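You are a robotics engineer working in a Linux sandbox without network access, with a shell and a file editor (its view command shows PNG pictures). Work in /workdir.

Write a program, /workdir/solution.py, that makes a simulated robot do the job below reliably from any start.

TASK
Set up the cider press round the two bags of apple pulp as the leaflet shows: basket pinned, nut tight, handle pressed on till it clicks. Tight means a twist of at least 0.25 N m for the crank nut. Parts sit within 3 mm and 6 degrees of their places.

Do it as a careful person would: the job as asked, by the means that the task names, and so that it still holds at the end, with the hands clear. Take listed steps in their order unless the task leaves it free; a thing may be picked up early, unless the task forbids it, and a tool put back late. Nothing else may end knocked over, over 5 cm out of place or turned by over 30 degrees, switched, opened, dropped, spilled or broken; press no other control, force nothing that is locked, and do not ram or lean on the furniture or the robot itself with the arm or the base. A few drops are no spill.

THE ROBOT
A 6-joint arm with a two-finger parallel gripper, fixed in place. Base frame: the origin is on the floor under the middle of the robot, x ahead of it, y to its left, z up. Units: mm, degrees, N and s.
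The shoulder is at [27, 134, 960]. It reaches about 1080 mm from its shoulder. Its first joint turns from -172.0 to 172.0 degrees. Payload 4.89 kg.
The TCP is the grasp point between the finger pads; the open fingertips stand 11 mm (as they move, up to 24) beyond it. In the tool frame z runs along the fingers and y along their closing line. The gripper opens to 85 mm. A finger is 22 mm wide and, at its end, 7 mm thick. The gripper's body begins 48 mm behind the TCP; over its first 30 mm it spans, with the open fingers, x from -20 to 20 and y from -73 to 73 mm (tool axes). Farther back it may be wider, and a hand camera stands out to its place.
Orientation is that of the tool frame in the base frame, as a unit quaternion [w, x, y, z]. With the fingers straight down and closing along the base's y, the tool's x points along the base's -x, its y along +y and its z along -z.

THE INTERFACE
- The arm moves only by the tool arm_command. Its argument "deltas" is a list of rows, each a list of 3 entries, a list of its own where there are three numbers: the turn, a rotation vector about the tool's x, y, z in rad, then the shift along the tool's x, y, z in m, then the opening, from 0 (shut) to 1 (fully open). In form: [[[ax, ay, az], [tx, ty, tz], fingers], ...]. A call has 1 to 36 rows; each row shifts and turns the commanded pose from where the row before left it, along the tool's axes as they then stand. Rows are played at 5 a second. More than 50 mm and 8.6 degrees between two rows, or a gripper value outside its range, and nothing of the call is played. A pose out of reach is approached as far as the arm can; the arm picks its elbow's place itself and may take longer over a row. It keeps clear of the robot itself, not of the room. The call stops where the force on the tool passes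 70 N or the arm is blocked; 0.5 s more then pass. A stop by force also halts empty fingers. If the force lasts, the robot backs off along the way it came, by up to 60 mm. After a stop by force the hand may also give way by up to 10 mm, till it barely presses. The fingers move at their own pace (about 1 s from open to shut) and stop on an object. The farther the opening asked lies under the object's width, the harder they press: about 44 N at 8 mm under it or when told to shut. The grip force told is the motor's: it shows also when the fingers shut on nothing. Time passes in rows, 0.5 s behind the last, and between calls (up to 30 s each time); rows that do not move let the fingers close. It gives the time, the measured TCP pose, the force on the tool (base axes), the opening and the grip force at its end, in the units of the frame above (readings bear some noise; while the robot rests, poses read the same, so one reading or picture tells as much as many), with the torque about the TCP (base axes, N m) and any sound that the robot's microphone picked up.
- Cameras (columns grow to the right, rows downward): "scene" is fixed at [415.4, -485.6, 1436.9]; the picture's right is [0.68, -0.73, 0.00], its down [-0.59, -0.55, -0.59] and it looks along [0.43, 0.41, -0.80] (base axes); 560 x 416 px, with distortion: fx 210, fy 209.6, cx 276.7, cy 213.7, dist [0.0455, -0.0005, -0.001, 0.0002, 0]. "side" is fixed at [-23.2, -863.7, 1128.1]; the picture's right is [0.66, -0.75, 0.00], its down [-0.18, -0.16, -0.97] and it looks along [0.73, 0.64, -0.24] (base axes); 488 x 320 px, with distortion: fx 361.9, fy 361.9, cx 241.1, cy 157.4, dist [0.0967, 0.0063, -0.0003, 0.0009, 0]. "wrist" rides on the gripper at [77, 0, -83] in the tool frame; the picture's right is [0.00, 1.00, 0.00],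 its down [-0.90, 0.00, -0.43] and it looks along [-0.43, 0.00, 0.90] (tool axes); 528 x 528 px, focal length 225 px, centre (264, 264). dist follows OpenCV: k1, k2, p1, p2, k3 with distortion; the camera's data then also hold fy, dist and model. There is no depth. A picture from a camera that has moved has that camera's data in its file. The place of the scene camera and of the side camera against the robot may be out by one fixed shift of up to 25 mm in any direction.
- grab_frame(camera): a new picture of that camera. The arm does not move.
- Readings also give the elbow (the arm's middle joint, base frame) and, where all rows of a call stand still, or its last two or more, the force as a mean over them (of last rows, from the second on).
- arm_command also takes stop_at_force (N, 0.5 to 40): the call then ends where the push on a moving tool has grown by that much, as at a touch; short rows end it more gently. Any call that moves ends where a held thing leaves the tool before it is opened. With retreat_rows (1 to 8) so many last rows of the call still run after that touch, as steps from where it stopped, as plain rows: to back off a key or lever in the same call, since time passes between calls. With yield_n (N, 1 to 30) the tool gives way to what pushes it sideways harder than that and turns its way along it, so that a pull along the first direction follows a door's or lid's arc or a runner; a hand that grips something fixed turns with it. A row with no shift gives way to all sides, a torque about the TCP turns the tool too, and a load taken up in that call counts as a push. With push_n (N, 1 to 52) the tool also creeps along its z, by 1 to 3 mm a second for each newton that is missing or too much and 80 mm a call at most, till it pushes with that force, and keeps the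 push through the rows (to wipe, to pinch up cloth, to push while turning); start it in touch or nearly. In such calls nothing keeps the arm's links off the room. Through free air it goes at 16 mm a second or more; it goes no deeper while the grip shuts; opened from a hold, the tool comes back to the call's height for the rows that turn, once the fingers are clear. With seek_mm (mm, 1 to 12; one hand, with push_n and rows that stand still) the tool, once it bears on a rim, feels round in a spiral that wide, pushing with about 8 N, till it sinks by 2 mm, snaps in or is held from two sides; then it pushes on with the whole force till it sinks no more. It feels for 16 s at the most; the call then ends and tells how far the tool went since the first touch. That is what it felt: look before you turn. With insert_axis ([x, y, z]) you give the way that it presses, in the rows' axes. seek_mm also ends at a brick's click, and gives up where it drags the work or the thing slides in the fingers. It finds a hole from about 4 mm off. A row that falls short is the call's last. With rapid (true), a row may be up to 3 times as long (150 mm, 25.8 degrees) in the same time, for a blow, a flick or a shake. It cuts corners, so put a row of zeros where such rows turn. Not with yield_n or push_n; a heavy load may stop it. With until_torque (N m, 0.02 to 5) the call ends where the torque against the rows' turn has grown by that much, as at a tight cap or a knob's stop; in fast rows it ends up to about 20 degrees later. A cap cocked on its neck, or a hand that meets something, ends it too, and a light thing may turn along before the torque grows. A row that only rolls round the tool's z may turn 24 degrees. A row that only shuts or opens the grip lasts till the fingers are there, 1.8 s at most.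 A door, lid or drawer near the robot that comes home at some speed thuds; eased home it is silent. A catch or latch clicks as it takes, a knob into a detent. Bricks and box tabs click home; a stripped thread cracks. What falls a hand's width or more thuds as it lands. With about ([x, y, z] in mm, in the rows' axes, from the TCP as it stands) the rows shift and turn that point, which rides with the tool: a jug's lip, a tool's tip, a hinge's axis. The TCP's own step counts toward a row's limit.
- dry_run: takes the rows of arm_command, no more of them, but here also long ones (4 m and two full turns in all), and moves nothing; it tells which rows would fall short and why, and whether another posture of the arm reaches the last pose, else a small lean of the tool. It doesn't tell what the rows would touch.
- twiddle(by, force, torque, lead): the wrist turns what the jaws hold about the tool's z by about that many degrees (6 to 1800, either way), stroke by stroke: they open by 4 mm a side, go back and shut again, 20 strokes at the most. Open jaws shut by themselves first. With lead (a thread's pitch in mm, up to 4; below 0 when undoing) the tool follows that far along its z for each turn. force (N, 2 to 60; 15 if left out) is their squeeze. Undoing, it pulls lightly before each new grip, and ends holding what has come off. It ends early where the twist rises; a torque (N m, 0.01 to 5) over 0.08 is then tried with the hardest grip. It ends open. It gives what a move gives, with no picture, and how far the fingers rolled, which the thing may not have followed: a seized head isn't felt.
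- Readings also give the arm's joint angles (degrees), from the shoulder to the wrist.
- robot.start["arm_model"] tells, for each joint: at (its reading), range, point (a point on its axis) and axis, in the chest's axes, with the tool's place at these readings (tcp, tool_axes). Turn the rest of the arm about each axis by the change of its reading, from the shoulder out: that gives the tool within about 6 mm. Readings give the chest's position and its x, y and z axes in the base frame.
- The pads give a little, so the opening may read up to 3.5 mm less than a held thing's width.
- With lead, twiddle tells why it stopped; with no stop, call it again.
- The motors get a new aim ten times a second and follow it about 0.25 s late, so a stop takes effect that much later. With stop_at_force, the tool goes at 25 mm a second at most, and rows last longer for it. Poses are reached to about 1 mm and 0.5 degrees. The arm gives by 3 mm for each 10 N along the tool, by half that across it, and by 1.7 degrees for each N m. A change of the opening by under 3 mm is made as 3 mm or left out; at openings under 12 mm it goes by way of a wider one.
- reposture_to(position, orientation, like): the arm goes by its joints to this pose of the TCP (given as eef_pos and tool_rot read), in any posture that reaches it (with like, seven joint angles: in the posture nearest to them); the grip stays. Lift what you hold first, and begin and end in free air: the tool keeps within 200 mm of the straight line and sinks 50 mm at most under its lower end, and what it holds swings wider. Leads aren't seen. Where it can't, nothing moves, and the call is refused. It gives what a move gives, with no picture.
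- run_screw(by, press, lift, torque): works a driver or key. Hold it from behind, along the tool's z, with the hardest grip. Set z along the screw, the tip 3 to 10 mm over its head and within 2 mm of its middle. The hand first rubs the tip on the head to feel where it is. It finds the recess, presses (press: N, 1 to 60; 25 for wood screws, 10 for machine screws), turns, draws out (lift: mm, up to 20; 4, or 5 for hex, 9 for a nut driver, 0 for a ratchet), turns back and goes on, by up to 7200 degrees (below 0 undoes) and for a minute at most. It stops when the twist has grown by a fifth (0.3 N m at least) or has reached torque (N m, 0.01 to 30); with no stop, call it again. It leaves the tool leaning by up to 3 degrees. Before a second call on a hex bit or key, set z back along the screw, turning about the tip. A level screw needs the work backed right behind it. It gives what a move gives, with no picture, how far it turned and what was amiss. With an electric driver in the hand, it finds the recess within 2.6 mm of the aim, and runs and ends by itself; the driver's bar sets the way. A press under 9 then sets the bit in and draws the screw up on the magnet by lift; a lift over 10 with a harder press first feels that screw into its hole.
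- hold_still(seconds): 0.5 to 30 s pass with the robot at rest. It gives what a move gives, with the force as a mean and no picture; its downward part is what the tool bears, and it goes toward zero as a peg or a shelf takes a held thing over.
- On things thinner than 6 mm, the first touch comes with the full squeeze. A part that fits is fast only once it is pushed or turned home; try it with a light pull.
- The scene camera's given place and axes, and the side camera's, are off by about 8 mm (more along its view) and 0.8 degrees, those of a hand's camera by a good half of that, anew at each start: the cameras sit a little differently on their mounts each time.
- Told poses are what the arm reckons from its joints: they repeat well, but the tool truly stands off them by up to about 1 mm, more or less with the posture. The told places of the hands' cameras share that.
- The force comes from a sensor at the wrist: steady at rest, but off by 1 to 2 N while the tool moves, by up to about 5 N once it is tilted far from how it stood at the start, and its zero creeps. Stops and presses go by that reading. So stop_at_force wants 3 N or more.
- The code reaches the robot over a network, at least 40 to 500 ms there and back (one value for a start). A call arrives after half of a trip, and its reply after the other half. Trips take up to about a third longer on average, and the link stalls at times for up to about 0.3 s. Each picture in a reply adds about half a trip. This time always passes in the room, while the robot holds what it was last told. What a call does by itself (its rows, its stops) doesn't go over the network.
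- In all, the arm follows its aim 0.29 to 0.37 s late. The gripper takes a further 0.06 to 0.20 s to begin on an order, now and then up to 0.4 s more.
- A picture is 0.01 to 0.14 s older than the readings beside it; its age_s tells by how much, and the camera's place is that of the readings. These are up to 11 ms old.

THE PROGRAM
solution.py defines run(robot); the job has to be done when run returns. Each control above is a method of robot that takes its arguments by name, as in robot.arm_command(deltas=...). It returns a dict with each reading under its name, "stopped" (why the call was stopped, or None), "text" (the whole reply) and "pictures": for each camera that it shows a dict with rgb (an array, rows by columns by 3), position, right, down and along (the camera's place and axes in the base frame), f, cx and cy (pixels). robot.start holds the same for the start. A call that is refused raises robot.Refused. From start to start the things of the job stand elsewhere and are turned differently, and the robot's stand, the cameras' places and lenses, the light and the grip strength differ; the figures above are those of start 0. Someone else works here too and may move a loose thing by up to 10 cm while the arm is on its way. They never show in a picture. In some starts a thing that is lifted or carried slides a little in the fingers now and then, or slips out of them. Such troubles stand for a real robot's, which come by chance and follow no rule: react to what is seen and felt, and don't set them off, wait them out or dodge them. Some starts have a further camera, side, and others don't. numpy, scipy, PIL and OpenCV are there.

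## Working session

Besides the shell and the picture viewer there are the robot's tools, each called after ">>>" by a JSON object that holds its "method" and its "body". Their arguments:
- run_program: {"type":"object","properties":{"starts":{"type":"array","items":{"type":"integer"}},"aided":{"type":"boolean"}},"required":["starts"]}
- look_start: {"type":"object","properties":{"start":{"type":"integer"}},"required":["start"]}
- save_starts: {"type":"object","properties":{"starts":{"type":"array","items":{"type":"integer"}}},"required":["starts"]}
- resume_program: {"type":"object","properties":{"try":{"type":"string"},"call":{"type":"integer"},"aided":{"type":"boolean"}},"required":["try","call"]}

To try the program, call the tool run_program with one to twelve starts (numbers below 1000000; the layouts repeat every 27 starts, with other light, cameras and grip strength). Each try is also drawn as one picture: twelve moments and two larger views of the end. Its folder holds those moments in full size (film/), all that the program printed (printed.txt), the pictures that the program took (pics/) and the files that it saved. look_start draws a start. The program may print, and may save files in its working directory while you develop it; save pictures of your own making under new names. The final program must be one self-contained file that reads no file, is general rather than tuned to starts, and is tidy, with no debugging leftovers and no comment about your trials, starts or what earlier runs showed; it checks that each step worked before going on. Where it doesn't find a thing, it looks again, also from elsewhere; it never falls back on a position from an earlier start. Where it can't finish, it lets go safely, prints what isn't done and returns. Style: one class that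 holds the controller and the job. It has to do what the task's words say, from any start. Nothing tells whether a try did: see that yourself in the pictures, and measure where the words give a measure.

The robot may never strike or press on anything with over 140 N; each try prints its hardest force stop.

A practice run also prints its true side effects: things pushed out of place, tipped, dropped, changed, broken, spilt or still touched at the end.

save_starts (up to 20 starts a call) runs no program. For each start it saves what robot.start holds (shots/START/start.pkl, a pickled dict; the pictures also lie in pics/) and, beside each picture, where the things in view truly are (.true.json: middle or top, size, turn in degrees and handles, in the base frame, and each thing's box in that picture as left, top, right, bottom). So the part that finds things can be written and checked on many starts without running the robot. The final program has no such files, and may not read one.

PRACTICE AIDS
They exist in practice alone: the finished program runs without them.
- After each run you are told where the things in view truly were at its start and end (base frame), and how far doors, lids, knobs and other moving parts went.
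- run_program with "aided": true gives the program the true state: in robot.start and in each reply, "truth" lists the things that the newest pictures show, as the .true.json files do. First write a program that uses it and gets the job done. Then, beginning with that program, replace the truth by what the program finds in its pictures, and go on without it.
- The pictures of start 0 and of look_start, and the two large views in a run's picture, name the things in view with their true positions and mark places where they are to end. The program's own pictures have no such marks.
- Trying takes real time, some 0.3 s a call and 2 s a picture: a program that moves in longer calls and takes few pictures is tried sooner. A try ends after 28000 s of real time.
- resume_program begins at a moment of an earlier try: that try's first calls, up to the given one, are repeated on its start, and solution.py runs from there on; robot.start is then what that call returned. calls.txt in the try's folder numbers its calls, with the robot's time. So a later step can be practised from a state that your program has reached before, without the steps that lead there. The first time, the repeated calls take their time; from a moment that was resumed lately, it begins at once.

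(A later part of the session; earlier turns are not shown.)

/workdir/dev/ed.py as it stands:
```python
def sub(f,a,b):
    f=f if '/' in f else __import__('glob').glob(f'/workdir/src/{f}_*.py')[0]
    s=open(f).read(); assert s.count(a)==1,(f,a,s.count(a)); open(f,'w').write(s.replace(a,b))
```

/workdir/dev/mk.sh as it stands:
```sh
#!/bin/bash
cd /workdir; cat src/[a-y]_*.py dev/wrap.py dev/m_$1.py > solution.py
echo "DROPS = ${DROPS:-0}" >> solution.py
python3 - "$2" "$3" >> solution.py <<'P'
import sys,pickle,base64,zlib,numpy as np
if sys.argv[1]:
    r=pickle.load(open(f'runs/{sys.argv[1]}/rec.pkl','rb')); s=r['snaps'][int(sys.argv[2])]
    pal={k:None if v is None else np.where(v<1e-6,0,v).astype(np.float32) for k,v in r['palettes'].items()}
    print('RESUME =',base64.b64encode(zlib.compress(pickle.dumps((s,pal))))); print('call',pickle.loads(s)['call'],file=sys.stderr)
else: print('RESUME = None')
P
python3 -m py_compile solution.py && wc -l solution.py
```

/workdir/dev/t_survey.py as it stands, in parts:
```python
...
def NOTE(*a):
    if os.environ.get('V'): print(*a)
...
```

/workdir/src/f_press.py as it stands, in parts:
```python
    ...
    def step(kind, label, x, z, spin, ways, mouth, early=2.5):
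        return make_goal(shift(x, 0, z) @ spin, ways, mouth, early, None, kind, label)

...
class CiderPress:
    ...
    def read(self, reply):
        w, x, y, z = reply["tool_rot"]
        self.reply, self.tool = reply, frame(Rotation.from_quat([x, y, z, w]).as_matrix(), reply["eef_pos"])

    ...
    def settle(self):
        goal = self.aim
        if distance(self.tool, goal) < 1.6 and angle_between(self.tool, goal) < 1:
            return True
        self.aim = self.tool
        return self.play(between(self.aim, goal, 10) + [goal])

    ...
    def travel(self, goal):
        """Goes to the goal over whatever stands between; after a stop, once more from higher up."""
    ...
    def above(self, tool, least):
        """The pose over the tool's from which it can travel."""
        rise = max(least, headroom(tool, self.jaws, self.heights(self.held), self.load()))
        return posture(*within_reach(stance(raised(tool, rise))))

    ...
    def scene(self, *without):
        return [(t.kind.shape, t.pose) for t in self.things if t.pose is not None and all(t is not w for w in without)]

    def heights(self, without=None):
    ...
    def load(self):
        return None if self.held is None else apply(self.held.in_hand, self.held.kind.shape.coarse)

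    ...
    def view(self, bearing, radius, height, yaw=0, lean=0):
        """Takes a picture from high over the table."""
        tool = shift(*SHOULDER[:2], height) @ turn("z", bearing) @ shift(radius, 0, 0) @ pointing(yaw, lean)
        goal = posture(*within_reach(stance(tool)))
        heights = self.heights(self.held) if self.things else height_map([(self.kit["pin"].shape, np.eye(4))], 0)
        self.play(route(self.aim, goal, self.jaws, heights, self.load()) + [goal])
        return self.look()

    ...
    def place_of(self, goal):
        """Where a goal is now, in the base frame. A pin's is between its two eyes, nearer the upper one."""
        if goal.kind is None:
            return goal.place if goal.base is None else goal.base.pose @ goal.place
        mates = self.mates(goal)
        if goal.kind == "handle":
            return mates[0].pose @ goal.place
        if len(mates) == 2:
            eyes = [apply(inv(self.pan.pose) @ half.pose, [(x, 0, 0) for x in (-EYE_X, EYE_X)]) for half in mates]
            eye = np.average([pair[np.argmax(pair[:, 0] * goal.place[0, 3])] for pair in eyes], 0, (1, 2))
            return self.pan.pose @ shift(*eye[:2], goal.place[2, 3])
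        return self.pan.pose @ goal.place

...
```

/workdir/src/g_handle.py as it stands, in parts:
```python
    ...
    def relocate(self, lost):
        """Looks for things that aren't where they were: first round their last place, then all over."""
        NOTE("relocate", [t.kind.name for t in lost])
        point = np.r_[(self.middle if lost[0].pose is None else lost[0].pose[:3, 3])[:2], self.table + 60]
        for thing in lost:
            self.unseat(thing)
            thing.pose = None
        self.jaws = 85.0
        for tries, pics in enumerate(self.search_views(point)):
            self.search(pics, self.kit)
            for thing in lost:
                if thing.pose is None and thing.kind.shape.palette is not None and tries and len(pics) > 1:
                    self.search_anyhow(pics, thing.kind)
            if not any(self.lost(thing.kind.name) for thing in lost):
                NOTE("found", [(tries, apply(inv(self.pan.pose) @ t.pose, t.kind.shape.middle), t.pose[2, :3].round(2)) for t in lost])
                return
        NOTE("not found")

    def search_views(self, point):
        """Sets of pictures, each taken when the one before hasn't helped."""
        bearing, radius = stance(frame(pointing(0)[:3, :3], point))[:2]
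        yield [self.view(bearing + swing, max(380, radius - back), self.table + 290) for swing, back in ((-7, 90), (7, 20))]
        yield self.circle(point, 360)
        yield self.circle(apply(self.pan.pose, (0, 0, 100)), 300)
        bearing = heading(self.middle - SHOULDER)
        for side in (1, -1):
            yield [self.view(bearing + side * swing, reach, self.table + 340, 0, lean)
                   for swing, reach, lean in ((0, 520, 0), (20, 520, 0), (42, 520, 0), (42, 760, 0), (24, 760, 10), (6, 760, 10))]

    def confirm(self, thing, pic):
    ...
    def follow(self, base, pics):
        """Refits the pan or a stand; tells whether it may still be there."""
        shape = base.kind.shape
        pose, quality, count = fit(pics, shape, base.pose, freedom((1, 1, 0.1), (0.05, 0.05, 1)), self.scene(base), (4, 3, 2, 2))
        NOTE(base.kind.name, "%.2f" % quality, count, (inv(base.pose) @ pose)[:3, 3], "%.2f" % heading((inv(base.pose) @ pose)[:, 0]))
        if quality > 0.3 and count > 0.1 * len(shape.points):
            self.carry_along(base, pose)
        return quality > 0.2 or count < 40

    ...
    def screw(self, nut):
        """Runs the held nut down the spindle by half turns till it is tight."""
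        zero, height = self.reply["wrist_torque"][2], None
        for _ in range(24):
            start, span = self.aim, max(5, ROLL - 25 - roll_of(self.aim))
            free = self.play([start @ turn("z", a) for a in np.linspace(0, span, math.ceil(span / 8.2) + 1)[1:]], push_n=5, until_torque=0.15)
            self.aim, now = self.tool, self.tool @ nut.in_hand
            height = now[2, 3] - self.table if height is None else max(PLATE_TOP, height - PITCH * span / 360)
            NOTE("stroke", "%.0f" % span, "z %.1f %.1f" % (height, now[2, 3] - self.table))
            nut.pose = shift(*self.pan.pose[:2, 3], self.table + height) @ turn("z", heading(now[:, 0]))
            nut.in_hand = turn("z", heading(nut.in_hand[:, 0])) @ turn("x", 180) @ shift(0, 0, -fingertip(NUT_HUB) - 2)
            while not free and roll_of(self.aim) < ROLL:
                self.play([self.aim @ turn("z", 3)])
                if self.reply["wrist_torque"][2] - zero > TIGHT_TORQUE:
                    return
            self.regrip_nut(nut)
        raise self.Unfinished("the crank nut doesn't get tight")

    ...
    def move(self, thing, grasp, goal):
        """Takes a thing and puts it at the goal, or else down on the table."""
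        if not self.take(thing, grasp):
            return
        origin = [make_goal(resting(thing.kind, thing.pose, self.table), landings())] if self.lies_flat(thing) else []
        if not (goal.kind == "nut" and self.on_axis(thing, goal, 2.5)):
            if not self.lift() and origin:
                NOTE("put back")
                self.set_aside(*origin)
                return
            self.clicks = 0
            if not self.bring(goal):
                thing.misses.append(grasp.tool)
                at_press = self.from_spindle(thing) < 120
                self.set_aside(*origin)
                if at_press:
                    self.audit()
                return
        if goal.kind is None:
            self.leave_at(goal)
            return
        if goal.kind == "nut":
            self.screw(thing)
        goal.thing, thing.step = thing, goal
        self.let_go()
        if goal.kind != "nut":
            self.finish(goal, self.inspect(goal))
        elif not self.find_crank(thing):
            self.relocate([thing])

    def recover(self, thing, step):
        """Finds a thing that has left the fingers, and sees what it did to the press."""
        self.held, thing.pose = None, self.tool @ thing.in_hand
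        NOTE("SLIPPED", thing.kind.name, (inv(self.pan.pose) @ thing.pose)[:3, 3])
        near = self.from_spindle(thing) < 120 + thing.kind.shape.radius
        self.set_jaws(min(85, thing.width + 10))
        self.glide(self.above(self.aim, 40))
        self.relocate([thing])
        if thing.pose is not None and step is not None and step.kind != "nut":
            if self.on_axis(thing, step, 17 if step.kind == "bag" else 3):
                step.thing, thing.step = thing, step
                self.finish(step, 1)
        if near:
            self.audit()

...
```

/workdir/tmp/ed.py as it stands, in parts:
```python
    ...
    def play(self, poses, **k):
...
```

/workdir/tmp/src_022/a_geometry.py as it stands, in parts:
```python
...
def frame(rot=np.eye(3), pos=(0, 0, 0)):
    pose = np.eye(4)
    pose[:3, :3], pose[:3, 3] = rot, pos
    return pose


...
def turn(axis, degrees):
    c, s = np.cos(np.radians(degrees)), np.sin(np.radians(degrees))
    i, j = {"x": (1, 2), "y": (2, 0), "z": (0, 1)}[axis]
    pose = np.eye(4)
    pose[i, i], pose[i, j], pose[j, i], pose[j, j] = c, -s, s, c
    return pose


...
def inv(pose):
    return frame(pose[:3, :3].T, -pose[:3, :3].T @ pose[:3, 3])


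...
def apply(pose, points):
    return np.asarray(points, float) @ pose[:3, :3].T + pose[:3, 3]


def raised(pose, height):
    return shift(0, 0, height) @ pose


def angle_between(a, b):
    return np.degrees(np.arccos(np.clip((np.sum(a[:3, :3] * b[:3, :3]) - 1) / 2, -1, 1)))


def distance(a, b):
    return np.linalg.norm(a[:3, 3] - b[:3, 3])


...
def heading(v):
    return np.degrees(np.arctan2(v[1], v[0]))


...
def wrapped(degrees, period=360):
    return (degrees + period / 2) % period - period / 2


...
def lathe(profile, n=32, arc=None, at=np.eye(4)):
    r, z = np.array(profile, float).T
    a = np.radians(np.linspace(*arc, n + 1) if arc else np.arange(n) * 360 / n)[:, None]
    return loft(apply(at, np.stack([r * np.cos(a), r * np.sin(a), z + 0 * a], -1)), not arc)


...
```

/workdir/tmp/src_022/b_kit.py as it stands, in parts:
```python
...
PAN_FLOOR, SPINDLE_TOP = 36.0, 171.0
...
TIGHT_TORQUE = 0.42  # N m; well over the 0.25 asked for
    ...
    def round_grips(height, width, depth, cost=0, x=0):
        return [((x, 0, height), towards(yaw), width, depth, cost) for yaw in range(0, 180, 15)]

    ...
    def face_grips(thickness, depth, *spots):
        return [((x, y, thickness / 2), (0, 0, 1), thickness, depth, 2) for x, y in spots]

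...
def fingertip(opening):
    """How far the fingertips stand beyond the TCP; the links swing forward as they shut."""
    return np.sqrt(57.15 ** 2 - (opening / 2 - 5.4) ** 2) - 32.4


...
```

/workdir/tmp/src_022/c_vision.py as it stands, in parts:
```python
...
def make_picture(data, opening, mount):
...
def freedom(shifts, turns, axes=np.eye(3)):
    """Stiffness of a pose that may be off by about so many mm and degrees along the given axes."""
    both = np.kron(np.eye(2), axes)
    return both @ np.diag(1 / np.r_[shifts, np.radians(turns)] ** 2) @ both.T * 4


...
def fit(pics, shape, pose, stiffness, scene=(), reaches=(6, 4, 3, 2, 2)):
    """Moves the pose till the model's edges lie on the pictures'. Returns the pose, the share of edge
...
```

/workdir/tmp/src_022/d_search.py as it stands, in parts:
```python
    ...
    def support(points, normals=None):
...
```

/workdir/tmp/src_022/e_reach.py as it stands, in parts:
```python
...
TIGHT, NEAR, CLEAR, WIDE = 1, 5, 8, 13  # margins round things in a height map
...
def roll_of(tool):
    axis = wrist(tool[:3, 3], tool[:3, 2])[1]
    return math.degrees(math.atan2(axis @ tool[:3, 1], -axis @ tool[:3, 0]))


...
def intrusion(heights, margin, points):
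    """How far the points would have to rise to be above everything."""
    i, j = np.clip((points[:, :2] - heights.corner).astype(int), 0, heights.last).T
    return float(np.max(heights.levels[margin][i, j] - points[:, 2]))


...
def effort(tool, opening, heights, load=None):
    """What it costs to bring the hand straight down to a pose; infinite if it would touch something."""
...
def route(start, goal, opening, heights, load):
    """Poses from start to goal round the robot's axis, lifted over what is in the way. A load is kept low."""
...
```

```bash
cd /workdir && cat > dev/ends.txt <<'EOF'
100|907 -206 820 -94|919 -207 782 -83|889 -205 805 88|948 -210 805 -93|950 -209 806 -94|888 -205 806 86|912 -289 823 149|925 -125 823 19|949 -209 846 -94|890 -205 846 86|917 -235 857 85|920 -179 857 86|920 -207 879 -97|926 -204 904 21|964 -190 927 156
101|675 -54 820 -87|688 -54 782 -31|657 -55 805 94|717 -52 805 -87|719 -53 806 -88|656 -55 806 93|691 -136 823 -167|684 28 823 13|717 -52 846 -87|657 -55 846 93|686 -25 857 93|688 -81 857 -88|687 -53 879 -115|682 -57 904 -148|648 -78 927 -15
102|583 521 820 -44|593 530 782 1|572 508 805 134|613 550 805 -44|614 551 806 -43|572 507 806 136|534 585 823 42|653 472 823 -136|571 508 846 136|613 551 846 -43|571 549 857 -43|612 510 857 137|592 530 879 85|592 537 904 89|593 577 927 -49
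103|687 -200 820 -90|700 -199 782 -17|728 -201 805 -90|670 -201 805 91|731 -199 806 -90|669 -199 806 90|701 -281 823 -171|700 -118 823 25|730 -200 846 -90|670 -201 846 90|699 -229 857 -90|699 -172 857 90|700 -200 879 -139|695 -204 904 -143|663 -229 927 -70
104|663 -97 820 -135|672 -105 782 -132|652 -84 805 45|693 -126 805 -135|694 -127 806 -135|650 -83 806 45|614 -163 823 90|730 -47 823 -29|693 -126 846 -135|650 -84 846 45|652 -125 857 -135|692 -86 857 -135|672 -105 879 90|668 -111 904 -129|642 -142 927 163
105|433 -576 820 -128|444 -583 782 -83|466 -600 805 -128|419 -567 805 52|468 -602 806 -127|419 -564 806 53|493 -517 823 -37|394 -648 823 128|467 -602 846 -127|419 -565 846 52|426 -606 857 52|460 -561 857 53|443 -583 879 -82|449 -588 904 -36|482 -611 927 -140
106|435 -523 820 -134|445 -532 782 -91|423 -510 805 46|465 -552 805 -134|467 -552 806 -134|422 -510 806 46|388 -591 823 136|501 -472 823 -46|466 -552 846 -133|422 -510 846 46|464 -511 857 -134|424 -551 857 46|444 -531 879 -169|450 -528 904 34|483 -506 927 -102
EOF
cat > dev/judge2.py <<'EOF'
"""Signed offsets from the spindle (found from pan, grid, plate, nut), by part."""
import sys, numpy as np
np.set_printoptions(precision=1, suppress=True, linewidth=200)
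names = "grid bag bag black red pin pin board board block block plate nut handle".split()
E = {}
for line in open('/workdir/dev/ends.txt'):
    s, pan, *rest = [np.array(p.split(), float) for p in line.split("|")]
    if int(s[0]) < int(sys.argv[1]): continue
    th = np.radians(pan[3]); R = np.array([[np.cos(th), -np.sin(th)], [np.sin(th), np.cos(th)]])
    c = np.radians(rest[12][3])
    o = (pan[:2] + R @ (0, 12.85) + rest[12][:2] - 6.4 * np.array([np.cos(c), np.sin(c)])) / 2
    for n, p in zip(names[:12], rest):
        q = R.T @ (p[:2] - o); key = n
        if n in ("bag", "board", "black", "red"):
            want = (0, np.sign(q[1]) * {"bag": 29.2, "board": 30}.get(n, 30.8)); key += "+" if q[1] > 0 else "-"
        elif n in ("pin", "block"):
            want = (np.sign(q[0]) * (82.2 if n == "pin" else 28), 0); key += "+" if q[0] > 0 else "-"
        else: want = (0, 0)
        E.setdefault(key, []).append(q - want)
for k, v in sorted(E.items()):
    v = np.array(v); print("%-7s n=%d mean %s sd %s max %.1f" % (k, len(v), v.mean(0), v.std(0), np.linalg.norm(v, axis=1).max()))
EOF
python3 dev/judge2.py 0; sed -i 's/-13.1/-12.85/' dev/t_bias.py; OMP_NUM_THREADS=1 python3 dev/t_bias.py 020 021 2>&1 | tail -12; python3 - <<'EOF'
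import json
print(open('/workdir/shots/0/pics/000_wrist.true.json').read()[:700])
EOF
```

```text
bag+    n=7 mean [ 0.3 -0.7] sd [1.  0.6] max 2.1
bag-    n=7 mean [ 0.3 -1. ] sd [1.  0.4] max 1.8
black+  n=7 mean [-0.1 -0.3] sd [1.1 0.4] max 1.7
block+  n=7 mean [ 0.2 -0.9] sd [0.5 0.3] max 1.4
block-  n=7 mean [-0.2 -0.8] sd [0.3 0.6] max 1.9
board+  n=7 mean [-0.  -0.6] sd [0.5 0.3] max 1.3
board-  n=7 mean [ 0.3 -0.7] sd [0.4 0.5] max 1.3
grid    n=7 mean [-0.1 -0.1] sd [0.8 0.5] max 1.2
pin+    n=7 mean [-0.1 -0.2] sd [1.2 1. ] max 2.4
pin-    n=7 mean [ 0.3 -0.7] sd [1.1 0.8] max 2.8
plate   n=7 mean [-0.2 -0.5] sd [0.4 0.4] max 1.2
red-    n=7 mean [-0.  -0.6] sd [1.  0.4] max 2.0
drain grid         n=12 true mean [0.1 0.4] sd [0.6 0.6] max 1.3 | believed mean [0.2 0.3] sd [0.4 0.6] | diff sd [0.3 0.4]
back bag           n=12 true mean [-0.   0.3] sd [0.7 1.2] max 2.9 | believed mean [0.2 0.2] sd [0.5 0.5] | diff sd [0.5 1.2]
front bag          n=12 true mean [ 0.1 -0.6] sd [0.7 0.7] max 1.7 | believed mean [0.1 0. ] sd [0.5 0.5] | diff sd [0.5 0.7]
black basket half  n=12 true mean [-0.4  0.2] sd [0.8 0.5] max 1.8 | believed mean [-0.3 -0. ] sd [0.6 0.4] | diff sd [0.5 0.4]
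red basket half    n=12 true mean [ 0.1 -0.2] sd [0.6 0.7] max 1.7 | believed mean [-0.1 -0.2] sd [0.5 0.3] | diff sd [0.4 0.4]
left pin           n=12 true mean [ 0.1 -0.6] sd [0.8 0.7] max 2.4 | believed mean [-0.  -0.2] sd [0.7 0.7] | diff sd [0.6 0.5]
right pin          n=12 true mean [-0.3  0.3] sd [0.9 0.6] max 2.6 | believed mean [-0.3  0.5] sd [1.  0.7] | diff sd [0.7 0.8]
back board         n=12 true mean [-0.  -0.6] sd [0.5 0.8] max 1.8 | believed mean [-0.2 -0.4] sd [0.3 0.5] | diff sd [0.4 0.5]
front board        n=12 true mean [ 0.2 -0.4] sd [0.6 0.5] max 1.5 | believed mean [ 0.1 -0.3] sd [0.4 0.3] | diff sd [0.4 0.3]
left block         n=12 true mean [ 0.  -0.7] sd [0.5 0.5] max 1.6 | believed mean [ 0.5 -0.6] sd [0.3 0.5] | diff sd [0.4 0.2]
right block        n=12 true mean [-0.1 -0.4] sd [0.6 1. ] max 2.3 | believed mean [-0.5 -0.4] sd [0.5 1.1] | diff sd [0.4 0.3]
thrust plate       n=12 true mean [-0.1  0.1] sd [0.6 0.8] max 1.5 | believed mean [-0.2  0. ] sd [0.5 0.7] | diff sd [0.3 0.4]
{"time_s": 0.0, "things": [{"name": "press pan", "centre": [787.0, -200.0, 820.0], "size": [187.0, 214.0, 171.0], "yaw": -90.0, "tilt": 0, "foot_top_z": [735.0, 906.0], "box": [52, 329, 123, 407]}, {"name": "drain grid", "centre": [859.0, -389.0, 746.0], "size": [117.0, 117.0, 22.0], "yaw": -81.0, "tilt": 0, "foot_top_z": [735.0, 757.0], "box": [17, 356, 63, 388]}, {"name": "apple pulp bag", "centre": [789.0, -32.0, 761.0], "size": [113.0, 54.0, 52.0], "yaw": -83.0, "tilt": 0, "foot_top_z": [735.0, 787.0], "box": [163, 345, 186, 376]}, {"name": "apple pulp bag", "centre": [630.0, -417.0, 761.0], "size": [113.0, 54.0, 52.0], "yaw": 109.0, "tilt": 0, "foot_top_z": [735.0, 787.0], "box": [0, 29
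```

```bash
cd /workdir && awk 'length>120 && $1 !~ /^NOTE/ {print substr(FILENAME,5,1) FNR": "$0}' src/*.py
```

```text
b28:     spindle = lathe([(0, PAN_FLOOR), (6.8, PAN_FLOOR), (6.8, SPINDLE_TOP - 2), (5.3, SPINDLE_TOP), (0, SPINDLE_TOP)], 24)
b39:     nut = [hub, box(16, 55.7, -6.5, 6.5, 11.5, ARM_TOP), box(-25, -16, -5, 5, 11.5, ARM_TOP), lathe(ball, 16, at=shift(-32.9, 0, 0))]
b46:     handle = [(0, 12), (4.2, 12), (4.2, 0), (9, 0), (9.3, 12.8), (11.1, 22), (11.3, 30.6), (10.8, 35.3), (7.9, 37.8), (0, 37.8)]
b72:         return [(radius * towards(a) + (0, 0, height), towards(a), width, depth, cost + ((a - 90) / 70) ** 2) for a in angles]
b87:         "nut": ([((0, 0, 11), towards(yaw), NUT_HUB, 9, 0) for yaw in (75, 105)] + round_grips(25.5, 7.8, 5.5, 1.5, PEG_X),
b90:                   [((x, 30, 7), towards(90), 56, 7, 1.5) for x in (-10, 10)] + face_grips(14, 8, (-32, 22), (32, 22), (-22, 42), (22, 42))),
b109:             name=name, shape=shape, grips=grips.get(name), count=2 if name in ("bag", "board", "block", "pin", "stand") else 1,
c62:             share = np.linalg.inv(corners.transpose(0, 2, 1)).transpose(1, 0, 2).astype(np.float32) @ seen.T.astype(np.float32)
c139:         motion = np.linalg.solve(stiffness + rows.T @ (rows * weight[:, None]), rows.T @ (weight * offset) - stiffness @ total)
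c149:     wide = max(((found, quality * min(1, count / (close[2] + 1)), count) for found, quality, count in fits), key=lambda f: f[1])
c162:             index = visible_edges(pic, part.kind.shape, part.pose, [(p.kind.shape, p.pose) for p in parts if p is not part])
d29:         "white": ramp(light, min(0.03, bright - 0.04), bright) * ramp(a - b, 0.35, 0.25), "pulp": warm * ramp(a, 0.36, 0.26) * ramp(a, 0, 0.05),
d63:         tries = [(score + fit([pic], shape, pose, ON_TABLE, (), (4, 3))[1], pose) for score, pose in tries if score > least]
d82:     window = cv2.warpAffine(own, np.array([[1.0, 0, play - low[0]], [0, 1, play - low[1]]]), (width + 2 * play, depth + 2 * play))
d83:     _, score, _, at = cv2.minMaxLoc(cv2.matchTemplate(window, (inside / inside.sum() - ring / ring.sum()).astype(np.float32), cv2.TM_CCORR))
d91:         seen = apply(pic.view @ pose, shape.fine if distance(pose, pic.pose) < 250 or shape.radius > 150 else shape.medium)
d104:         inner = (cv2.morphologyEx(number.astype(np.uint8), cv2.MORPH_GRADIENT, np.ones((5, 5), np.uint8)) == 0) & ~pic.hand
d150:         return support((turned + middles[:, None]).reshape(-1, 3), normals.reshape(-1, 3)).reshape(len(spins), -1).mean(1)
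d158:             spun, shifted = Rotation.from_rotvec(1.5 * step[:, 3:]).as_matrix() @ spins, middles + step[:, :3] * shape.radius
d207:         u, v = (unit(np.c_[(uv[:, k] - p.centre) / p.f, np.ones(len(uv))] @ p.pose[:3, :3].T) for k, p in enumerate((a, b)))
e19:     return centre, axis, np.array([-s, c, 0]), math.hypot((x - 100 * axis[0]) * c + (y - 100 * axis[1]) * s, height - 100 * axis[2])
e63:     pads = [box(-11, 11, s * opening / 2, s * (opening / 2 + 7), fingertip(opening) - 38, fingertip(max(0, opening - 12)) - 0.3)
e124:     arm, astray = intrusion(heights, WIDE, links), np.max(links[:150, :2] @ heights.fence[:, :2].T + heights.fence[:, 2])
e178:                     found.append(SimpleNamespace(tool=inv(pose) @ tool, in_hand=inv(square) @ pose, width=width, opening=opening,
f16:     return SimpleNamespace(place=place, landings=landings, mouth=mouth, early=early, base=base, kind=kind, label=label, thing=None)
f81:                 rows.append([Rotation.from_matrix(step[:3, :3]).as_rotvec().tolist(), (step[:3, 3] / 1000).tolist(), self.jaws / 85])
f116:             if self.play(route(self.aim, goal, self.jaws, self.heights(self.held), self.load()) + [goal]) and self.settle():
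f137:             ground = np.vstack([apply(pose, shape.vertices)[:, :2] for shape, pose in scene] + [self.area[:, 0], [(0, 400), (0, -400)]])
f157:         pic = make_picture(self.robot.grab_frame(camera="wrist")["pictures"]["wrist"], self.reply["opening"], self.mount)
f210:         ring = [(40, near, 0, 0), (14, near, 0, 0), (-14, near, 0, 0), (-40, near, 0, 0), (-42, far, 0, 0), (-21, far, 40, 0),
f252:         region = np.mgrid[low[0]:high[0]:cell, low[1]:high[1]:cell, self.table + 5:self.table + 210:cell].reshape(3, -1).T
f253:         region = region[(region[:, 2] < self.table + 90) | (np.linalg.norm(region[:, :2] - self.pan.pose[:2, 3], axis=1) < 150)]
f316:         for cost, grasp in sorted(((g.cost + strain(thing.pose @ g.tool), g) for g in options), key=lambda option: option[0]):
f350:         stands = [t for t in self.things if t.kind.name == "stand" and t.pose is not None and distance(t.pose, thing.pose) > 15]
f357:         ways = [(tilt / 6, spin @ lying(thing.kind.shape, turn(axis, sign * tilt))) for tilt, sign, axis in tilts for spin in SPINS[::2]]
f406:                 if (intrusion(others, TIGHT, points - length * out) > slack or cv2.pointPolygonTest(self.area, tuple(there), True) < 0
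f418:         middle, (low, high) = apply(thing.pose, shape.middle), np.quantile(apply(thing.pose, shape.vertices)[:, 2], (0, 1))
g29:         yield [self.view(bearing + swing, max(380, radius - back), self.table + 290) for swing, back in ((-7, 90), (7, 20))]
g35:                    for swing, reach, lean in ((0, 520, 0), (20, 520, 0), (42, 520, 0), (42, 760, 0), (24, 760, 10), (6, 760, 10))]
g68:             guesses = [raised(pads @ turn("y", swing) @ turn("z", spin) @ inv(pads) @ before, -sink) for sink, swing, spin in ways]
g83:         pose, quality, count = fit(pics, shape, base.pose, freedom((1, 1, 0.1), (0.05, 0.05, 1)), self.scene(base), (4, 3, 2, 2))
g115:         spin = 0 if shape.round or step.kind == "nut" else wrapped(heading(off[:, 0]), 180 if step.kind == "block" else 360)
g137:             self.refit_pan(pics[:2], [shift(x, y, 0) @ self.pan.pose for x, y in product(range(-108, 109, 18), repeat=2)])
g192:         return distance(slid, np.eye(4)) < (2.2 if thing.kind.name == "pin" else 3.5) and angle_between(slid, np.eye(4)) < 9
g202:             self.travel(self.above(self.place_of(goal) @ landing @ inv(thing.in_hand), max(3, goal.mouth + 5 - landing[2, 3])))
g208:         offsets = [(0, 0)] * 2 + [r * towards(a + 45 * k)[:2] for k, r in enumerate((1.3, 2.4)) for a in (0, 180, 90, 270)]
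g284:             costed = [(self.best_landing(thing, thing.in_hand, thing.width, stop)[0], stop) for stop in stops_for(thing)]
g337:         tool = min(tools, key=lambda t: effort(raised(t, 1.5), 0, heights) + abs(roll_of(t) - roll_of(self.aim)) / 400 + 60 * (1 + t[2, 2]))
g365:         self.play(between(self.aim, high @ turn("z", back), 17) + [high @ turn("z", a) for a in range(back - 20, -1, -20)] + [high])
g379:             free = self.play([start @ turn("z", a) for a in np.linspace(0, span, math.ceil(span / 8.2) + 1)[1:]], push_n=5, until_torque=0.15)
g397:         fits = [fit([pic], nut.kind.shape, seat @ turn("z", heading(nut.pose[:, 0]) + a), stiffness, self.scene(nut), (8, 5, 4, 3, 2, 2))
g502:         built = height_map(press + [(t.kind.shape, t.pose) for t in self.things if t.kind.name in ("pan", "leaflet")], self.table)
g503:         for thing, _ in product([t for t in self.things if t.kind.name in [step.kind for step in self.steps[5:]]], range(3)):
g505:                 if not any(np.isfinite(effort(thing.pose @ g.tool, g.opening, built)) for g in grasps(thing.kind, thing.pose, self.table)):
g561:         print("Not in place: " + ", ".join(undone) + "." if undone else "The press is set up: basket pinned, nut tight, handle clicked on.")
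```

```bash
cd /workdir && python3 dev/final.py tmp/before.py >/dev/null && python3 - <<'EOF'
import glob, ast
B = """b28 (0, SPINDLE_TOP)], 24)
b39 lathe(ball
b46 (11.1, 22)
b72 for a in angles
b87 + round_grips(25.5
b90 + face_grips(14
b109 count=2
c139 rows.T @ (weight * offset)
c149 key=lambda
c162 [(p.kind.shape
d29 "pulp":
d63 for score, pose in tries
d82 (width + 2
d207 for k, p in
e63 fingertip(opening) - 38
e178 width=width
f16 base=base
f81 self.jaws / 85
f137 + [self.area
f210 (-42, far, 0, 0)
f252 self.table + 5
f253 | (np.linalg
f316 key=lambda option
f350 if t.kind.name
f357 for tilt, sign
f406 or cv2.pointPolygon
g29 for swing
g68 for sink
g137 for x, y in
g208 for k, r in
g284 for stop in
g365 + [high @ turn("z", a)
g379 push_n=5
g397 (8, 5, 4
g502 self.table)
g505 for g in grasps"""
todo = {}
for l in B.split("\n"):
    k, m = l.split(" ", 1); todo.setdefault(k[0], []).append((int(k[1:]), m))
for f, items in todo.items():
    p = glob.glob(f"src/{f}_*.py")[0]; L = open(p).read().split("\n")
    for n, m in sorted(items, reverse=True):
        s = L[n - 1]; i = s.index(m); st = []
        for j, ch in enumerate(s[:i]):
            if ch in "([{": st.append(j)
            elif ch in ")]}" and st: st.pop()
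        ind = st[-1] + 1 if st else len(s) - len(s.lstrip())
        L[n - 1:n] = [s[:i].rstrip(), " " * ind + s[i:]]
    open(p, "w").write("\n".join(L))
EOF
python3 dev/final.py tmp/after.py && python3 -c "
import ast
print(ast.dump(ast.parse(open('tmp/before.py').read()))==ast.dump(ast.parse(open('tmp/after.py').read())))" && awk 'length>120 && $1 !~ /^NOTE/ {print substr(FILENAME,5,1) FNR": "$0}' src/*.py; diff tmp/before.py tmp/after.py | grep '^>' 
```

```text
unused globals set()
longest lines [140, 140, 140, 132, 130, 129, 127, 127, 125, 125, 124, 124] lines 1947 over120 19
True
c62:             share = np.linalg.inv(corners.transpose(0, 2, 1)).transpose(1, 0, 2).astype(np.float32) @ seen.T.astype(np.float32)
d86:     _, score, _, at = cv2.minMaxLoc(cv2.matchTemplate(window, (inside / inside.sum() - ring / ring.sum()).astype(np.float32), cv2.TM_CCORR))
d94:         seen = apply(pic.view @ pose, shape.fine if distance(pose, pic.pose) < 250 or shape.radius > 150 else shape.medium)
d107:         inner = (cv2.morphologyEx(number.astype(np.uint8), cv2.MORPH_GRADIENT, np.ones((5, 5), np.uint8)) == 0) & ~pic.hand
d153:         return support((turned + middles[:, None]).reshape(-1, 3), normals.reshape(-1, 3)).reshape(len(spins), -1).mean(1)
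d161:             spun, shifted = Rotation.from_rotvec(1.5 * step[:, 3:]).as_matrix() @ spins, middles + step[:, :3] * shape.radius
e19:     return centre, axis, np.array([-s, c, 0]), math.hypot((x - 100 * axis[0]) * c + (y - 100 * axis[1]) * s, height - 100 * axis[2])
e125:     arm, astray = intrusion(heights, WIDE, links), np.max(links[:150, :2] @ heights.fence[:, :2].T + heights.fence[:, 2])
f118:             if self.play(route(self.aim, goal, self.jaws, self.heights(self.held), self.load()) + [goal]) and self.settle():
f160:         pic = make_picture(self.robot.grab_frame(camera="wrist")["pictures"]["wrist"], self.reply["opening"], self.mount)
f428:         middle, (low, high) = apply(thing.pose, shape.middle), np.quantile(apply(thing.pose, shape.vertices)[:, 2], (0, 1))
g36:                    for swing, reach, lean in ((0, 520, 0), (20, 520, 0), (42, 520, 0), (42, 760, 0), (24, 760, 10), (6, 760, 10))]
g85:         pose, quality, count = fit(pics, shape, base.pose, freedom((1, 1, 0.1), (0.05, 0.05, 1)), self.scene(base), (4, 3, 2, 2))
g117:         spin = 0 if shape.round or step.kind == "nut" else wrapped(heading(off[:, 0]), 180 if step.kind == "block" else 360)
g195:         return distance(slid, np.eye(4)) < (2.2 if thing.kind.name == "pin" else 3.5) and angle_between(slid, np.eye(4)) < 9
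g205:             self.travel(self.above(self.place_of(goal) @ landing @ inv(thing.in_hand), max(3, goal.mouth + 5 - landing[2, 3])))
g342:         tool = min(tools, key=lambda t: effort(raised(t, 1.5), 0, heights) + abs(roll_of(t) - roll_of(self.aim)) / 400 + 60 * (1 + t[2, 2]))
g512:         for thing, _ in product([t for t in self.things if t.kind.name in [step.kind for step in self.steps[5:]]], range(3)):
g571:         print("Not in place: " + ", ".join(undone) + "." if undone else "The press is set up: basket pinned, nut tight, handle clicked on.")
>     spindle = lathe([(0, PAN_FLOOR), (6.8, PAN_FLOOR), (6.8, SPINDLE_TOP - 2), (5.3, SPINDLE_TOP),
>                      (0, SPINDLE_TOP)], 24)
>     nut = [hub, box(16, 55.7, -6.5, 6.5, 11.5, ARM_TOP), box(-25, -16, -5, 5, 11.5, ARM_TOP),
>            lathe(ball, 16, at=shift(-32.9, 0, 0))]
>     handle = [(0, 12), (4.2, 12), (4.2, 0), (9, 0), (9.3, 12.8),
>               (11.1, 22), (11.3, 30.6), (10.8, 35.3), (7.9, 37.8), (0, 37.8)]
>         return [(radius * towards(a) + (0, 0, height), towards(a), width, depth, cost + ((a - 90) / 70) ** 2)
>                 for a in angles]
>         "nut": ([((0, 0, 11), towards(yaw), NUT_HUB, 9, 0) for yaw in (75, 105)]
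>                 + round_grips(25.5, 7.8, 5.5, 1.5, PEG_X),
>                   [((x, 30, 7), towards(90), 56, 7, 1.5) for x in (-10, 10)]
>                   + face_grips(14, 8, (-32, 22), (32, 22), (-22, 42), (22, 42))),
>             name=name, shape=shape, grips=grips.get(name),
>             count=2 if name in ("bag", "board", "block", "pin", "stand") else 1,
>         motion = np.linalg.solve(stiffness + rows.T @ (rows * weight[:, None]),
>                                  rows.T @ (weight * offset) - stiffness @ total)
>     wide = max(((found, quality * min(1, count / (close[2] + 1)), count) for found, quality, count in fits),
>                key=lambda f: f[1])
>             index = visible_edges(pic, part.kind.shape, part.pose,
>                                   [(p.kind.shape, p.pose) for p in parts if p is not part])
>         "white": ramp(light, min(0.03, bright - 0.04), bright) * ramp(a - b, 0.35, 0.25),
>         "pulp": warm * ramp(a, 0.36, 0.26) * ramp(a, 0, 0.05),
>         tries = [(score + fit([pic], shape, pose, ON_TABLE, (), (4, 3))[1], pose)
>                  for score, pose in tries if score > least]
>     window = cv2.warpAffine(own, np.array([[1.0, 0, play - low[0]], [0, 1, play - low[1]]]),
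>                             (width + 2 * play, depth + 2 * play))
>         u, v = (unit(np.c_[(uv[:, k] - p.centre) / p.f, np.ones(len(uv))] @ p.pose[:3, :3].T)
>                 for k, p in enumerate((a, b)))
>     pads = [box(-11, 11, s * opening / 2, s * (opening / 2 + 7),
>                 fingertip(opening) - 38, fingertip(max(0, opening - 12)) - 0.3)
>                     found.append(SimpleNamespace(tool=inv(pose) @ tool, in_hand=inv(square) @ pose,
>                                                  width=width, opening=opening,
>     return SimpleNamespace(place=place, landings=landings, mouth=mouth, early=early,
>                            base=base, kind=kind, label=label, thing=None)
>                 rows.append([Rotation.from_matrix(step[:3, :3]).as_rotvec().tolist(), (step[:3, 3] / 1000).tolist(),
>                              self.jaws / 85])
>             ground = np.vstack([apply(pose, shape.vertices)[:, :2] for shape, pose in scene]
>                                + [self.area[:, 0], [(0, 400), (0, -400)]])
>         ring = [(40, near, 0, 0), (14, near, 0, 0), (-14, near, 0, 0), (-40, near, 0, 0),
>                 (-42, far, 0, 0), (-21, far, 40, 0),
>         region = np.mgrid[low[0]:high[0]:cell, low[1]:high[1]:cell,
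>                           self.table + 5:self.table + 210:cell].reshape(3, -1).T
>         region = region[(region[:, 2] < self.table + 90)
>                         | (np.linalg.norm(region[:, :2] - self.pan.pose[:2, 3], axis=1) < 150)]
>         for cost, grasp in sorted(((g.cost + strain(thing.pose @ g.tool), g) for g in options),
>                                   key=lambda option: option[0]):
>         stands = [t for t in self.things
>                   if t.kind.name == "stand" and t.pose is not None and distance(t.pose, thing.pose) > 15]
>         ways = [(tilt / 6, spin @ lying(thing.kind.shape, turn(axis, sign * tilt)))
>                 for tilt, sign, axis in tilts for spin in SPINS[::2]]
>                 if (intrusion(others, TIGHT, points - length * out) > slack
>                     or cv2.pointPolygonTest(self.area, tuple(there), True) < 0
>         yield [self.view(bearing + swing, max(380, radius - back), self.table + 290)
>                for swing, back in ((-7, 90), (7, 20))]
>             guesses = [raised(pads @ turn("y", swing) @ turn("z", spin) @ inv(pads) @ before, -sink)
>                        for sink, swing, spin in ways]
>             self.refit_pan(pics[:2], [shift(x, y, 0) @ self.pan.pose
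>                                       for x, y in product(range(-108, 109, 18), repeat=2)])
>         offsets = [(0, 0)] * 2 + [r * towards(a + 45 * k)[:2]
>                                   for k, r in enumerate((1.3, 2.4)) for a in (0, 180, 90, 270)]
>             costed = [(self.best_landing(thing, thing.in_hand, thing.width, stop)[0], stop)
>                       for stop in stops_for(thing)]
>         self.play(between(self.aim, high @ turn("z", back), 17)
>                   + [high @ turn("z", a) for a in range(back - 20, -1, -20)] + [high])
>             free = self.play([start @ turn("z", a) for a in np.linspace(0, span, math.ceil(span / 8.2) + 1)[1:]],
>                              push_n=5, until_torque=0.15)
>         fits = [fit([pic], nut.kind.shape, seat @ turn("z", heading(nut.pose[:, 0]) + a), stiffness, self.scene(nut),
>                     (8, 5, 4, 3, 2, 2))
>         built = height_map(press + [(t.kind.shape, t.pose) for t in self.things if t.kind.name in ("pan", "leaflet")],
>                            self.table)
>                 if not any(np.isfinite(effort(thing.pose @ g.tool, g.opening, built))
>                            for g in grasps(thing.kind, thing.pose, self.table)):
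```

```bash
cd /workdir && grep -h "misfit .* basket half" runs/018*/log.txt runs/019*/log.txt runs/020*/log.txt runs/021*/log.txt | sed 's/.*basket half//' | tr -d '[]' | python3 -c "
import sys,numpy as np
a=np.array([[float(x) for x in l.split()] for l in sys.stdin]); print(len(a))
d=np.linalg.norm(a[:,3:6],axis=1); print('offset',np.sort(d).round(1)); print('angle',np.sort(a[:,6]).round(1))"; grep -h "audited .* basket half" runs/020*/log.txt runs/021*/log.txt | head -30; grep -h -B12 "misfit black" runs/020_start78/log.txt | cut -c1-150
```

```text
60
offset [0.1 0.1 0.1 0.1 0.2 0.2 0.2 0.2 0.2 0.2 0.2 0.2 0.2 0.2 0.3 0.3 0.3 0.4
 0.4 0.4 0.4 0.4 0.4 0.4 0.4 0.4 0.4 0.5 0.5 0.5 0.5 0.5 0.5 0.5 0.5 0.5
 0.6 0.6 0.6 0.6 0.6 0.6 0.7 0.7 0.7 0.7 0.7 0.7 0.7 0.8 0.9 0.9 0.9 1.
 1.  1.1 1.2 1.3 1.4 1.7]
angle [0.  0.1 0.1 0.1 0.1 0.1 0.1 0.1 0.1 0.1 0.1 0.1 0.1 0.1 0.2 0.2 0.2 0.2
 0.2 0.2 0.2 0.2 0.2 0.2 0.2 0.2 0.2 0.2 0.2 0.2 0.2 0.2 0.2 0.2 0.2 0.2
 0.2 0.2 0.3 0.3 0.3 0.3 0.3 0.3 0.3 0.3 0.3 0.3 0.3 0.3 0.3 0.4 0.4 0.4
 0.4 0.4 0.5 0.6 0.6 0.8]
448 873.1 audited black basket half 0.53 0.60 [-0.5  0.1  0.2] 0.1
448 873.1 audited red basket half 0.51 0.89 [0.6 0.4 0.1] 0.1
430 763.4 audited black basket half 0.59 0.55 [-0.7  0.4  0.2] 0.5
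430 763.4 audited red basket half 0.58 0.89 [-0.1  0.2  0.4] 0.6
288 519.0 audited black basket half 0.59 0.62 [-0.3 -0.6  0.2] 0.4
288 519.0 audited red basket half 0.60 0.93 [-0.2  0.6  0.4] 0.4
461 858.9 audited black basket half 0.60 0.57 [-0.3 -0.6  0.3] 0.4
461 858.9 audited red basket half 0.61 0.89 [-0.1  0.6  0.4] 0.4
435 783.9 audited black basket half 0.53 0.51 [-0.2 -0.6  0. ] 0.2
435 783.9 audited red basket half 0.54 0.83 [0.4 0.3 0.2] 0.2
178 338.8 audited black basket half 0.47 0.86 [-0.3  0.5 -0.2] 0.2
178 338.8 audited red basket half 0.48 1.23 [-0.3 -0.2 -0. ] 0.2
489 949.3 audited black basket half 0.47 0.57 [0.8 0.2 0. ] 0.1
489 949.3 audited red basket half 0.46 0.88 [-0.8 -0.1  0.1] 0.2
467 1014.4 audited black basket half 0.58 0.56 [-1.2  0.3 -0.2] 0.4
467 1014.4 audited red basket half 0.54 0.87 [ 0.6 -0.6 -0. ] 0.6
451 936.1 audited black basket half 0.58 0.58 [-0.2  0.6  0. ] 0.3
451 936.1 audited red basket half 0.59 0.84 [-0.2 -0.1 -0. ] 0.5
152 307.0 audited black basket half 0.55 1.25 [ 0.4 -0.3  0.3] 0.3
292 588.6 audited black basket half 0.56 1.10 [ 0.4 -0.4  0.3] 0.1
292 588.6 audited red basket half 0.59 0.83 [-0.3  0.1 -0.1] 0.2
554 1087.6 audited black basket half 0.55 0.81 [ 0.4 -0.4  0.4] 0.2
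554 1087.6 audited red basket half 0.57 0.56 [-0.3  0.2  0.1] 0.1
514 947.5 audited black basket half 0.58 0.54 [-0.6 -0.6  0.1] 0.4
514 947.5 audited red basket half 0.60 0.85 [ 0.2  0.5 -0.1] 0.2
218 456.0 audited black basket half 0.56 1.07 [-0.9  0.2 -0.1] 0.3
275 615.1 audited black basket half 0.52 0.63 [-1.1  0.1 -0. ] 0.4
275 615.1 audited red basket half 0.56 0.97 [0.8 0.3 0.2] 0.2
464 1039.0 audited black basket half 0.53 0.57 [-1.1  0.2  0.1] 0.4
464 1039.0 audited red basket half 0.56 0.90 [0.8 0.3 0.3] 0.2
126 250.2 lowered [0 0] [ 0.1 -0.8 -0.1]
127 250.2     pic 41
127 250.2 pan 0.50 439 [ 0. -0.  0.] 0.12
127 250.2 centre 0.53 340 [0.  0.2] [0.2 0.4] -0.3 -0.1
127 250.2 centred 0 [0.2 0.4 0. ] -0.1
128 251.8     arm 1  505.4 -603.9 855.7 F -0.2 -0.3 0.9 T 0.03 o 14.1 0.0 q7 44.9 
129 253.6     arm 5  505.2 -604.0 876.4 F 0.2 -0.2 -0.3 T 0.01 o 14.1 0.1 q7 44.9 
130 255.1     arm 3  505.3 -603.8 901.0 F -0.2 0.1 -0.3 T 0.02 o 14.1 0.2 q7 44.9 
131 257.2     arm 1  505.3 -603.8 901.0 F -0.3 -0.2 -0.2 T 0.02 o 85.1 0.0 q7 44.9 
132 257.2     pic 42
132 257.2 pan 0.56 519 [-0.1  0.1  0. ] -0.01
132 257.2 refit 0.58 0.51 523 505 0.4 0.7
132 257.2 misfit black basket half 0.58 0.53 523 [ 0.1  0.4 -0.1] 0.17302092376104383
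```

```bash
cd /workdir && python3 - <<'EOF'
exec(open('dev/ed.py').read())
sub('c', '''            share = np.linalg.inv(corners.transpose(0, 2, 1)).transpose(1, 0, 2).astype(np.float32) @ seen.T.astype(np.float32)
''', '''            to_shares = np.linalg.inv(corners.transpose(0, 2, 1)).transpose(1, 0, 2).astype(np.float32)
            share = to_shares @ seen.T.astype(np.float32)
''')
sub('d', '''    _, score, _, at = cv2.minMaxLoc(cv2.matchTemplate(window, (inside / inside.sum() - ring / ring.sum()).astype(np.float32), cv2.TM_CCORR))
''', '''    template = (inside / inside.sum() - ring / ring.sum()).astype(np.float32)
    _, score, _, at = cv2.minMaxLoc(cv2.matchTemplate(window, template, cv2.TM_CCORR))
''')
sub('d', '''        seen = apply(pic.view @ pose, shape.fine if distance(pose, pic.pose) < 250 or shape.radius > 150 else shape.medium)
''', '''        large = distance(pose, pic.pose) < 250 or shape.radius > 150
        seen = apply(pic.view @ pose, shape.fine if large else shape.medium)
''')
sub('d', '''        inner = (cv2.morphologyEx(number.astype(np.uint8), cv2.MORPH_GRADIENT, np.ones((5, 5), np.uint8)) == 0) & ~pic.hand
''', '''        borders = cv2.morphologyEx(number.astype(np.uint8), cv2.MORPH_GRADIENT, np.ones((5, 5), np.uint8))
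        inner = (borders == 0) & ~pic.hand
''')
sub('d', '''        return support((turned + middles[:, None]).reshape(-1, 3), normals.reshape(-1, 3)).reshape(len(spins), -1).mean(1)
''', '''        each = support((turned + middles[:, None]).reshape(-1, 3), normals.reshape(-1, 3))
        return each.reshape(len(spins), -1).mean(1)
''')
sub('d', '''            spun, shifted = Rotation.from_rotvec(1.5 * step[:, 3:]).as_matrix() @ spins, middles + step[:, :3] * shape.radius
''', '''            spun = Rotation.from_rotvec(1.5 * step[:, 3:]).as_matrix() @ spins
            shifted = middles + step[:, :3] * shape.radius
''')
sub('e', '''    return centre, axis, np.array([-s, c, 0]), math.hypot((x - 100 * axis[0]) * c + (y - 100 * axis[1]) * s, height - 100 * axis[2])
''', '''    stretch = math.hypot((x - 100 * axis[0]) * c + (y - 100 * axis[1]) * s, height - 100 * axis[2])
    return centre, axis, np.array([-s, c, 0]), stretch
''')
sub('e', '''    arm, astray = intrusion(heights, WIDE, links), np.max(links[:150, :2] @ heights.fence[:, :2].T + heights.fence[:, 2])
    if arm > -3:
        return np.inf
''', '''    arm = intrusion(heights, WIDE, links)
    if arm > -3:
        return np.inf
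    astray = np.max(links[:150, :2] @ heights.fence[:, :2].T + heights.fence[:, 2])
''')
sub('f', '''            if self.play(route(self.aim, goal, self.jaws, self.heights(self.held), self.load()) + [goal]) and self.settle():
''', '''            way = route(self.aim, goal, self.jaws, self.heights(self.held), self.load())
            if self.play(way + [goal]) and self.settle():
''')
sub('f', '''        pic = make_picture(self.robot.grab_frame(camera="wrist")["pictures"]["wrist"], self.reply["opening"], self.mount)
''', '''        data = self.robot.grab_frame(camera="wrist")["pictures"]["wrist"]
        pic = make_picture(data, self.reply["opening"], self.mount)
''')
sub('f', '''        middle, (low, high) = apply(thing.pose, shape.middle), np.quantile(apply(thing.pose, shape.vertices)[:, 2], (0, 1))
''', '''        middle = apply(thing.pose, shape.middle)
        low, high = np.quantile(apply(thing.pose, shape.vertices)[:, 2], (0, 1))
''')
sub('f', '''                    or cv2.pointPolygonTest(self.area, tuple(there), True) < 0
''', '''                        or cv2.pointPolygonTest(self.area, tuple(there), True) < 0
''')
sub('f', '''        ring = [(40, near, 0, 0), (14, near, 0, 0), (-14, near, 0, 0), (-40, near, 0, 0),
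                (-42, far, 0, 0), (-21, far, 40, 0),
                (-8, radius - 110, 10, 28), (8, radius - 110, -10, 28), (21, far, -40, 0), (42, far, 0, 0)]
''', '''        ring = [(40, near, 0, 0), (14, near, 0, 0), (-14, near, 0, 0), (-40, near, 0, 0),
                (-42, far, 0, 0), (-21, far, 40, 0), (-8, radius - 110, 10, 28),
                (8, radius - 110, -10, 28), (21, far, -40, 0), (42, far, 0, 0)]
''')
sub('e', '''                    found.append(SimpleNamespace(tool=inv(pose) @ tool, in_hand=inv(square) @ pose,
                                                 width=width, opening=opening,
                                                 cost=cost + extra + 3 * slope + abs(skew) / 12))
''', '''                    found.append(SimpleNamespace(tool=inv(pose) @ tool, in_hand=inv(square) @ pose, width=width,
                                                 opening=opening, cost=cost + extra + 3 * slope + abs(skew) / 12))
''')
sub('g', '''        for side in (1, -1):
            yield [self.view(bearing + side * swing, reach, self.table + 340, 0, lean)
                   for swing, reach, lean in ((0, 520, 0), (20, 520, 0), (42, 520, 0), (42, 760, 0), (24, 760, 10), (6, 760, 10))]
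''', '''        sweep = ((0, 520, 0), (20, 520, 0), (42, 520, 0), (42, 760, 0), (24, 760, 10), (6, 760, 10))
        for side in (1, -1):
            yield [self.view(bearing + side * swing, reach, self.table + 340, 0, lean) for swing, reach, lean in sweep]
''')
sub('g', '''        shape = base.kind.shape
        pose, quality, count = fit(pics, shape, base.pose, freedom((1, 1, 0.1), (0.05, 0.05, 1)), self.scene(base), (4, 3, 2, 2))
''', '''        shape, stiffness = base.kind.shape, freedom((1, 1, 0.1), (0.05, 0.05, 1))
        pose, quality, count = fit(pics, shape, base.pose, stiffness, self.scene(base), (4, 3, 2, 2))
''')
sub('g', '''        spin = 0 if shape.round or step.kind == "nut" else wrapped(heading(off[:, 0]), 180 if step.kind == "block" else 360)
''', '''        period = 180 if step.kind == "block" else 360
        spin = 0 if shape.round or step.kind == "nut" else wrapped(heading(off[:, 0]), period)
''')
sub('g', '''        return distance(slid, np.eye(4)) < (2.2 if thing.kind.name == "pin" else 3.5) and angle_between(slid, np.eye(4)) < 9
''', '''        most = 2.2 if thing.kind.name == "pin" else 3.5
        return distance(slid, np.eye(4)) < most and angle_between(slid, np.eye(4)) < 9
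''')
sub('g', '''            self.travel(self.above(self.place_of(goal) @ landing @ inv(thing.in_hand), max(3, goal.mouth + 5 - landing[2, 3])))
''', '''            tool = self.place_of(goal) @ landing @ inv(thing.in_hand)
            self.travel(self.above(tool, max(3, goal.mouth + 5 - landing[2, 3])))
''')
sub('g', '''        tool = min(tools, key=lambda t: effort(raised(t, 1.5), 0, heights) + abs(roll_of(t) - roll_of(self.aim)) / 400 + 60 * (1 + t[2, 2]))
''', '''        tool = min(tools, key=lambda t: effort(raised(t, 1.5), 0, heights) + 60 * (1 + t[2, 2])
                   + abs(roll_of(t) - roll_of(self.aim)) / 400)
''')
sub('g', '''        for thing, _ in product([t for t in self.things if t.kind.name in [step.kind for step in self.steps[5:]]], range(3)):
''', '''        late = [t for t in self.things if t.kind.name in [step.kind for step in self.steps[5:]]]
        for thing, _ in product(late, range(3)):
''')
sub('g', '''        print("Not in place: " + ", ".join(undone) + "." if undone else "The press is set up: basket pinned, nut tight, handle clicked on.")
''', '''        if undone:
            print(f"Not in place: {', '.join(undone)}.")
        else:
            print("The press is set up: basket pinned, nut tight, handle clicked on.")
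''')
# the pin's aim
sub('f', '''        """Where a goal is now, in the base frame. A pin's is between its two eyes, nearer the upper one."""
''', '''        """Where a goal is now, in the base frame. A pin's is between its two eyes, nearer the upper one,
        and within their play toward where they should be."""
''')
sub('f', '''            eye = np.average([pair[np.argmax(pair[:, 0] * goal.place[0, 3])] for pair in eyes], 0, (1, 2))
''', '''            eye = np.average([pair[np.argmax(pair[:, 0] * goal.place[0, 3])] for pair in eyes], 0, (1, 2))
            eye += np.clip((goal.place[:3, 3] - eye) / 2, -0.5, 0.5)
''')
# operator messages
sub('g', '''        NOTE("relocate", [t.kind.name for t in lost])
''', '''        print(f"Looking again for: {', '.join(thing.kind.name for thing in lost)}.")
        NOTE("relocate", [t.kind.name for t in lost])
''')
sub('g', '''        self.held, thing.pose = None, self.tool @ thing.in_hand
        NOTE("SLIPPED"''', '''        print(f"The {thing.kind.name} has slipped out of the fingers.")
        self.held, thing.pose = None, self.tool @ thing.in_hand
        NOTE("SLIPPED"''')
sub('g', '''                NOTE("put back")
''', '''                print(f"The {thing.kind.name} has slid in the fingers and is put back.")
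                NOTE("put back")
''')
sub('g', '''                if self.reply["wrist_torque"][2] - zero > TIGHT_TORQUE:
                    return
''', '''                torque = self.reply["wrist_torque"][2] - zero
                if torque > TIGHT_TORQUE:
                    print(f"The crank nut is tightened to {torque:.2f} N m.")
                    return
''')
EOF
python3 dev/final.py tmp/after.py && python3 - <<'EOF'
import ast
t=ast.parse(open('/workdir/tmp/after.py').read())
print([ (n.name, n.end_lineno-n.lineno+1) for n in ast.walk(t) if isinstance(n,ast.FunctionDef) and not ast.get_docstring(n) and n.end_lineno-n.lineno>3])
EOF
dev/mk.sh job
```

```text
unused globals set()
longest lines [120, 120, 120, 120, 120, 119, 119, 119, 119, 119, 119, 119] lines 1972 over120 0
[('turn', 6), ('kit_shapes', 50), ('finger_solids', 12), ('make_picture', 13), ('posture', 6), ('crowding', 11), ('leaflet_steps', 22), ('basket_half', 5), ('support', 9), ('__init__', 7), ('settle', 6), ('heights', 9), ('look', 7), ('follow_mates', 6), ('refit_pan', 6), ('run', 13)]
2091 solution.py
```

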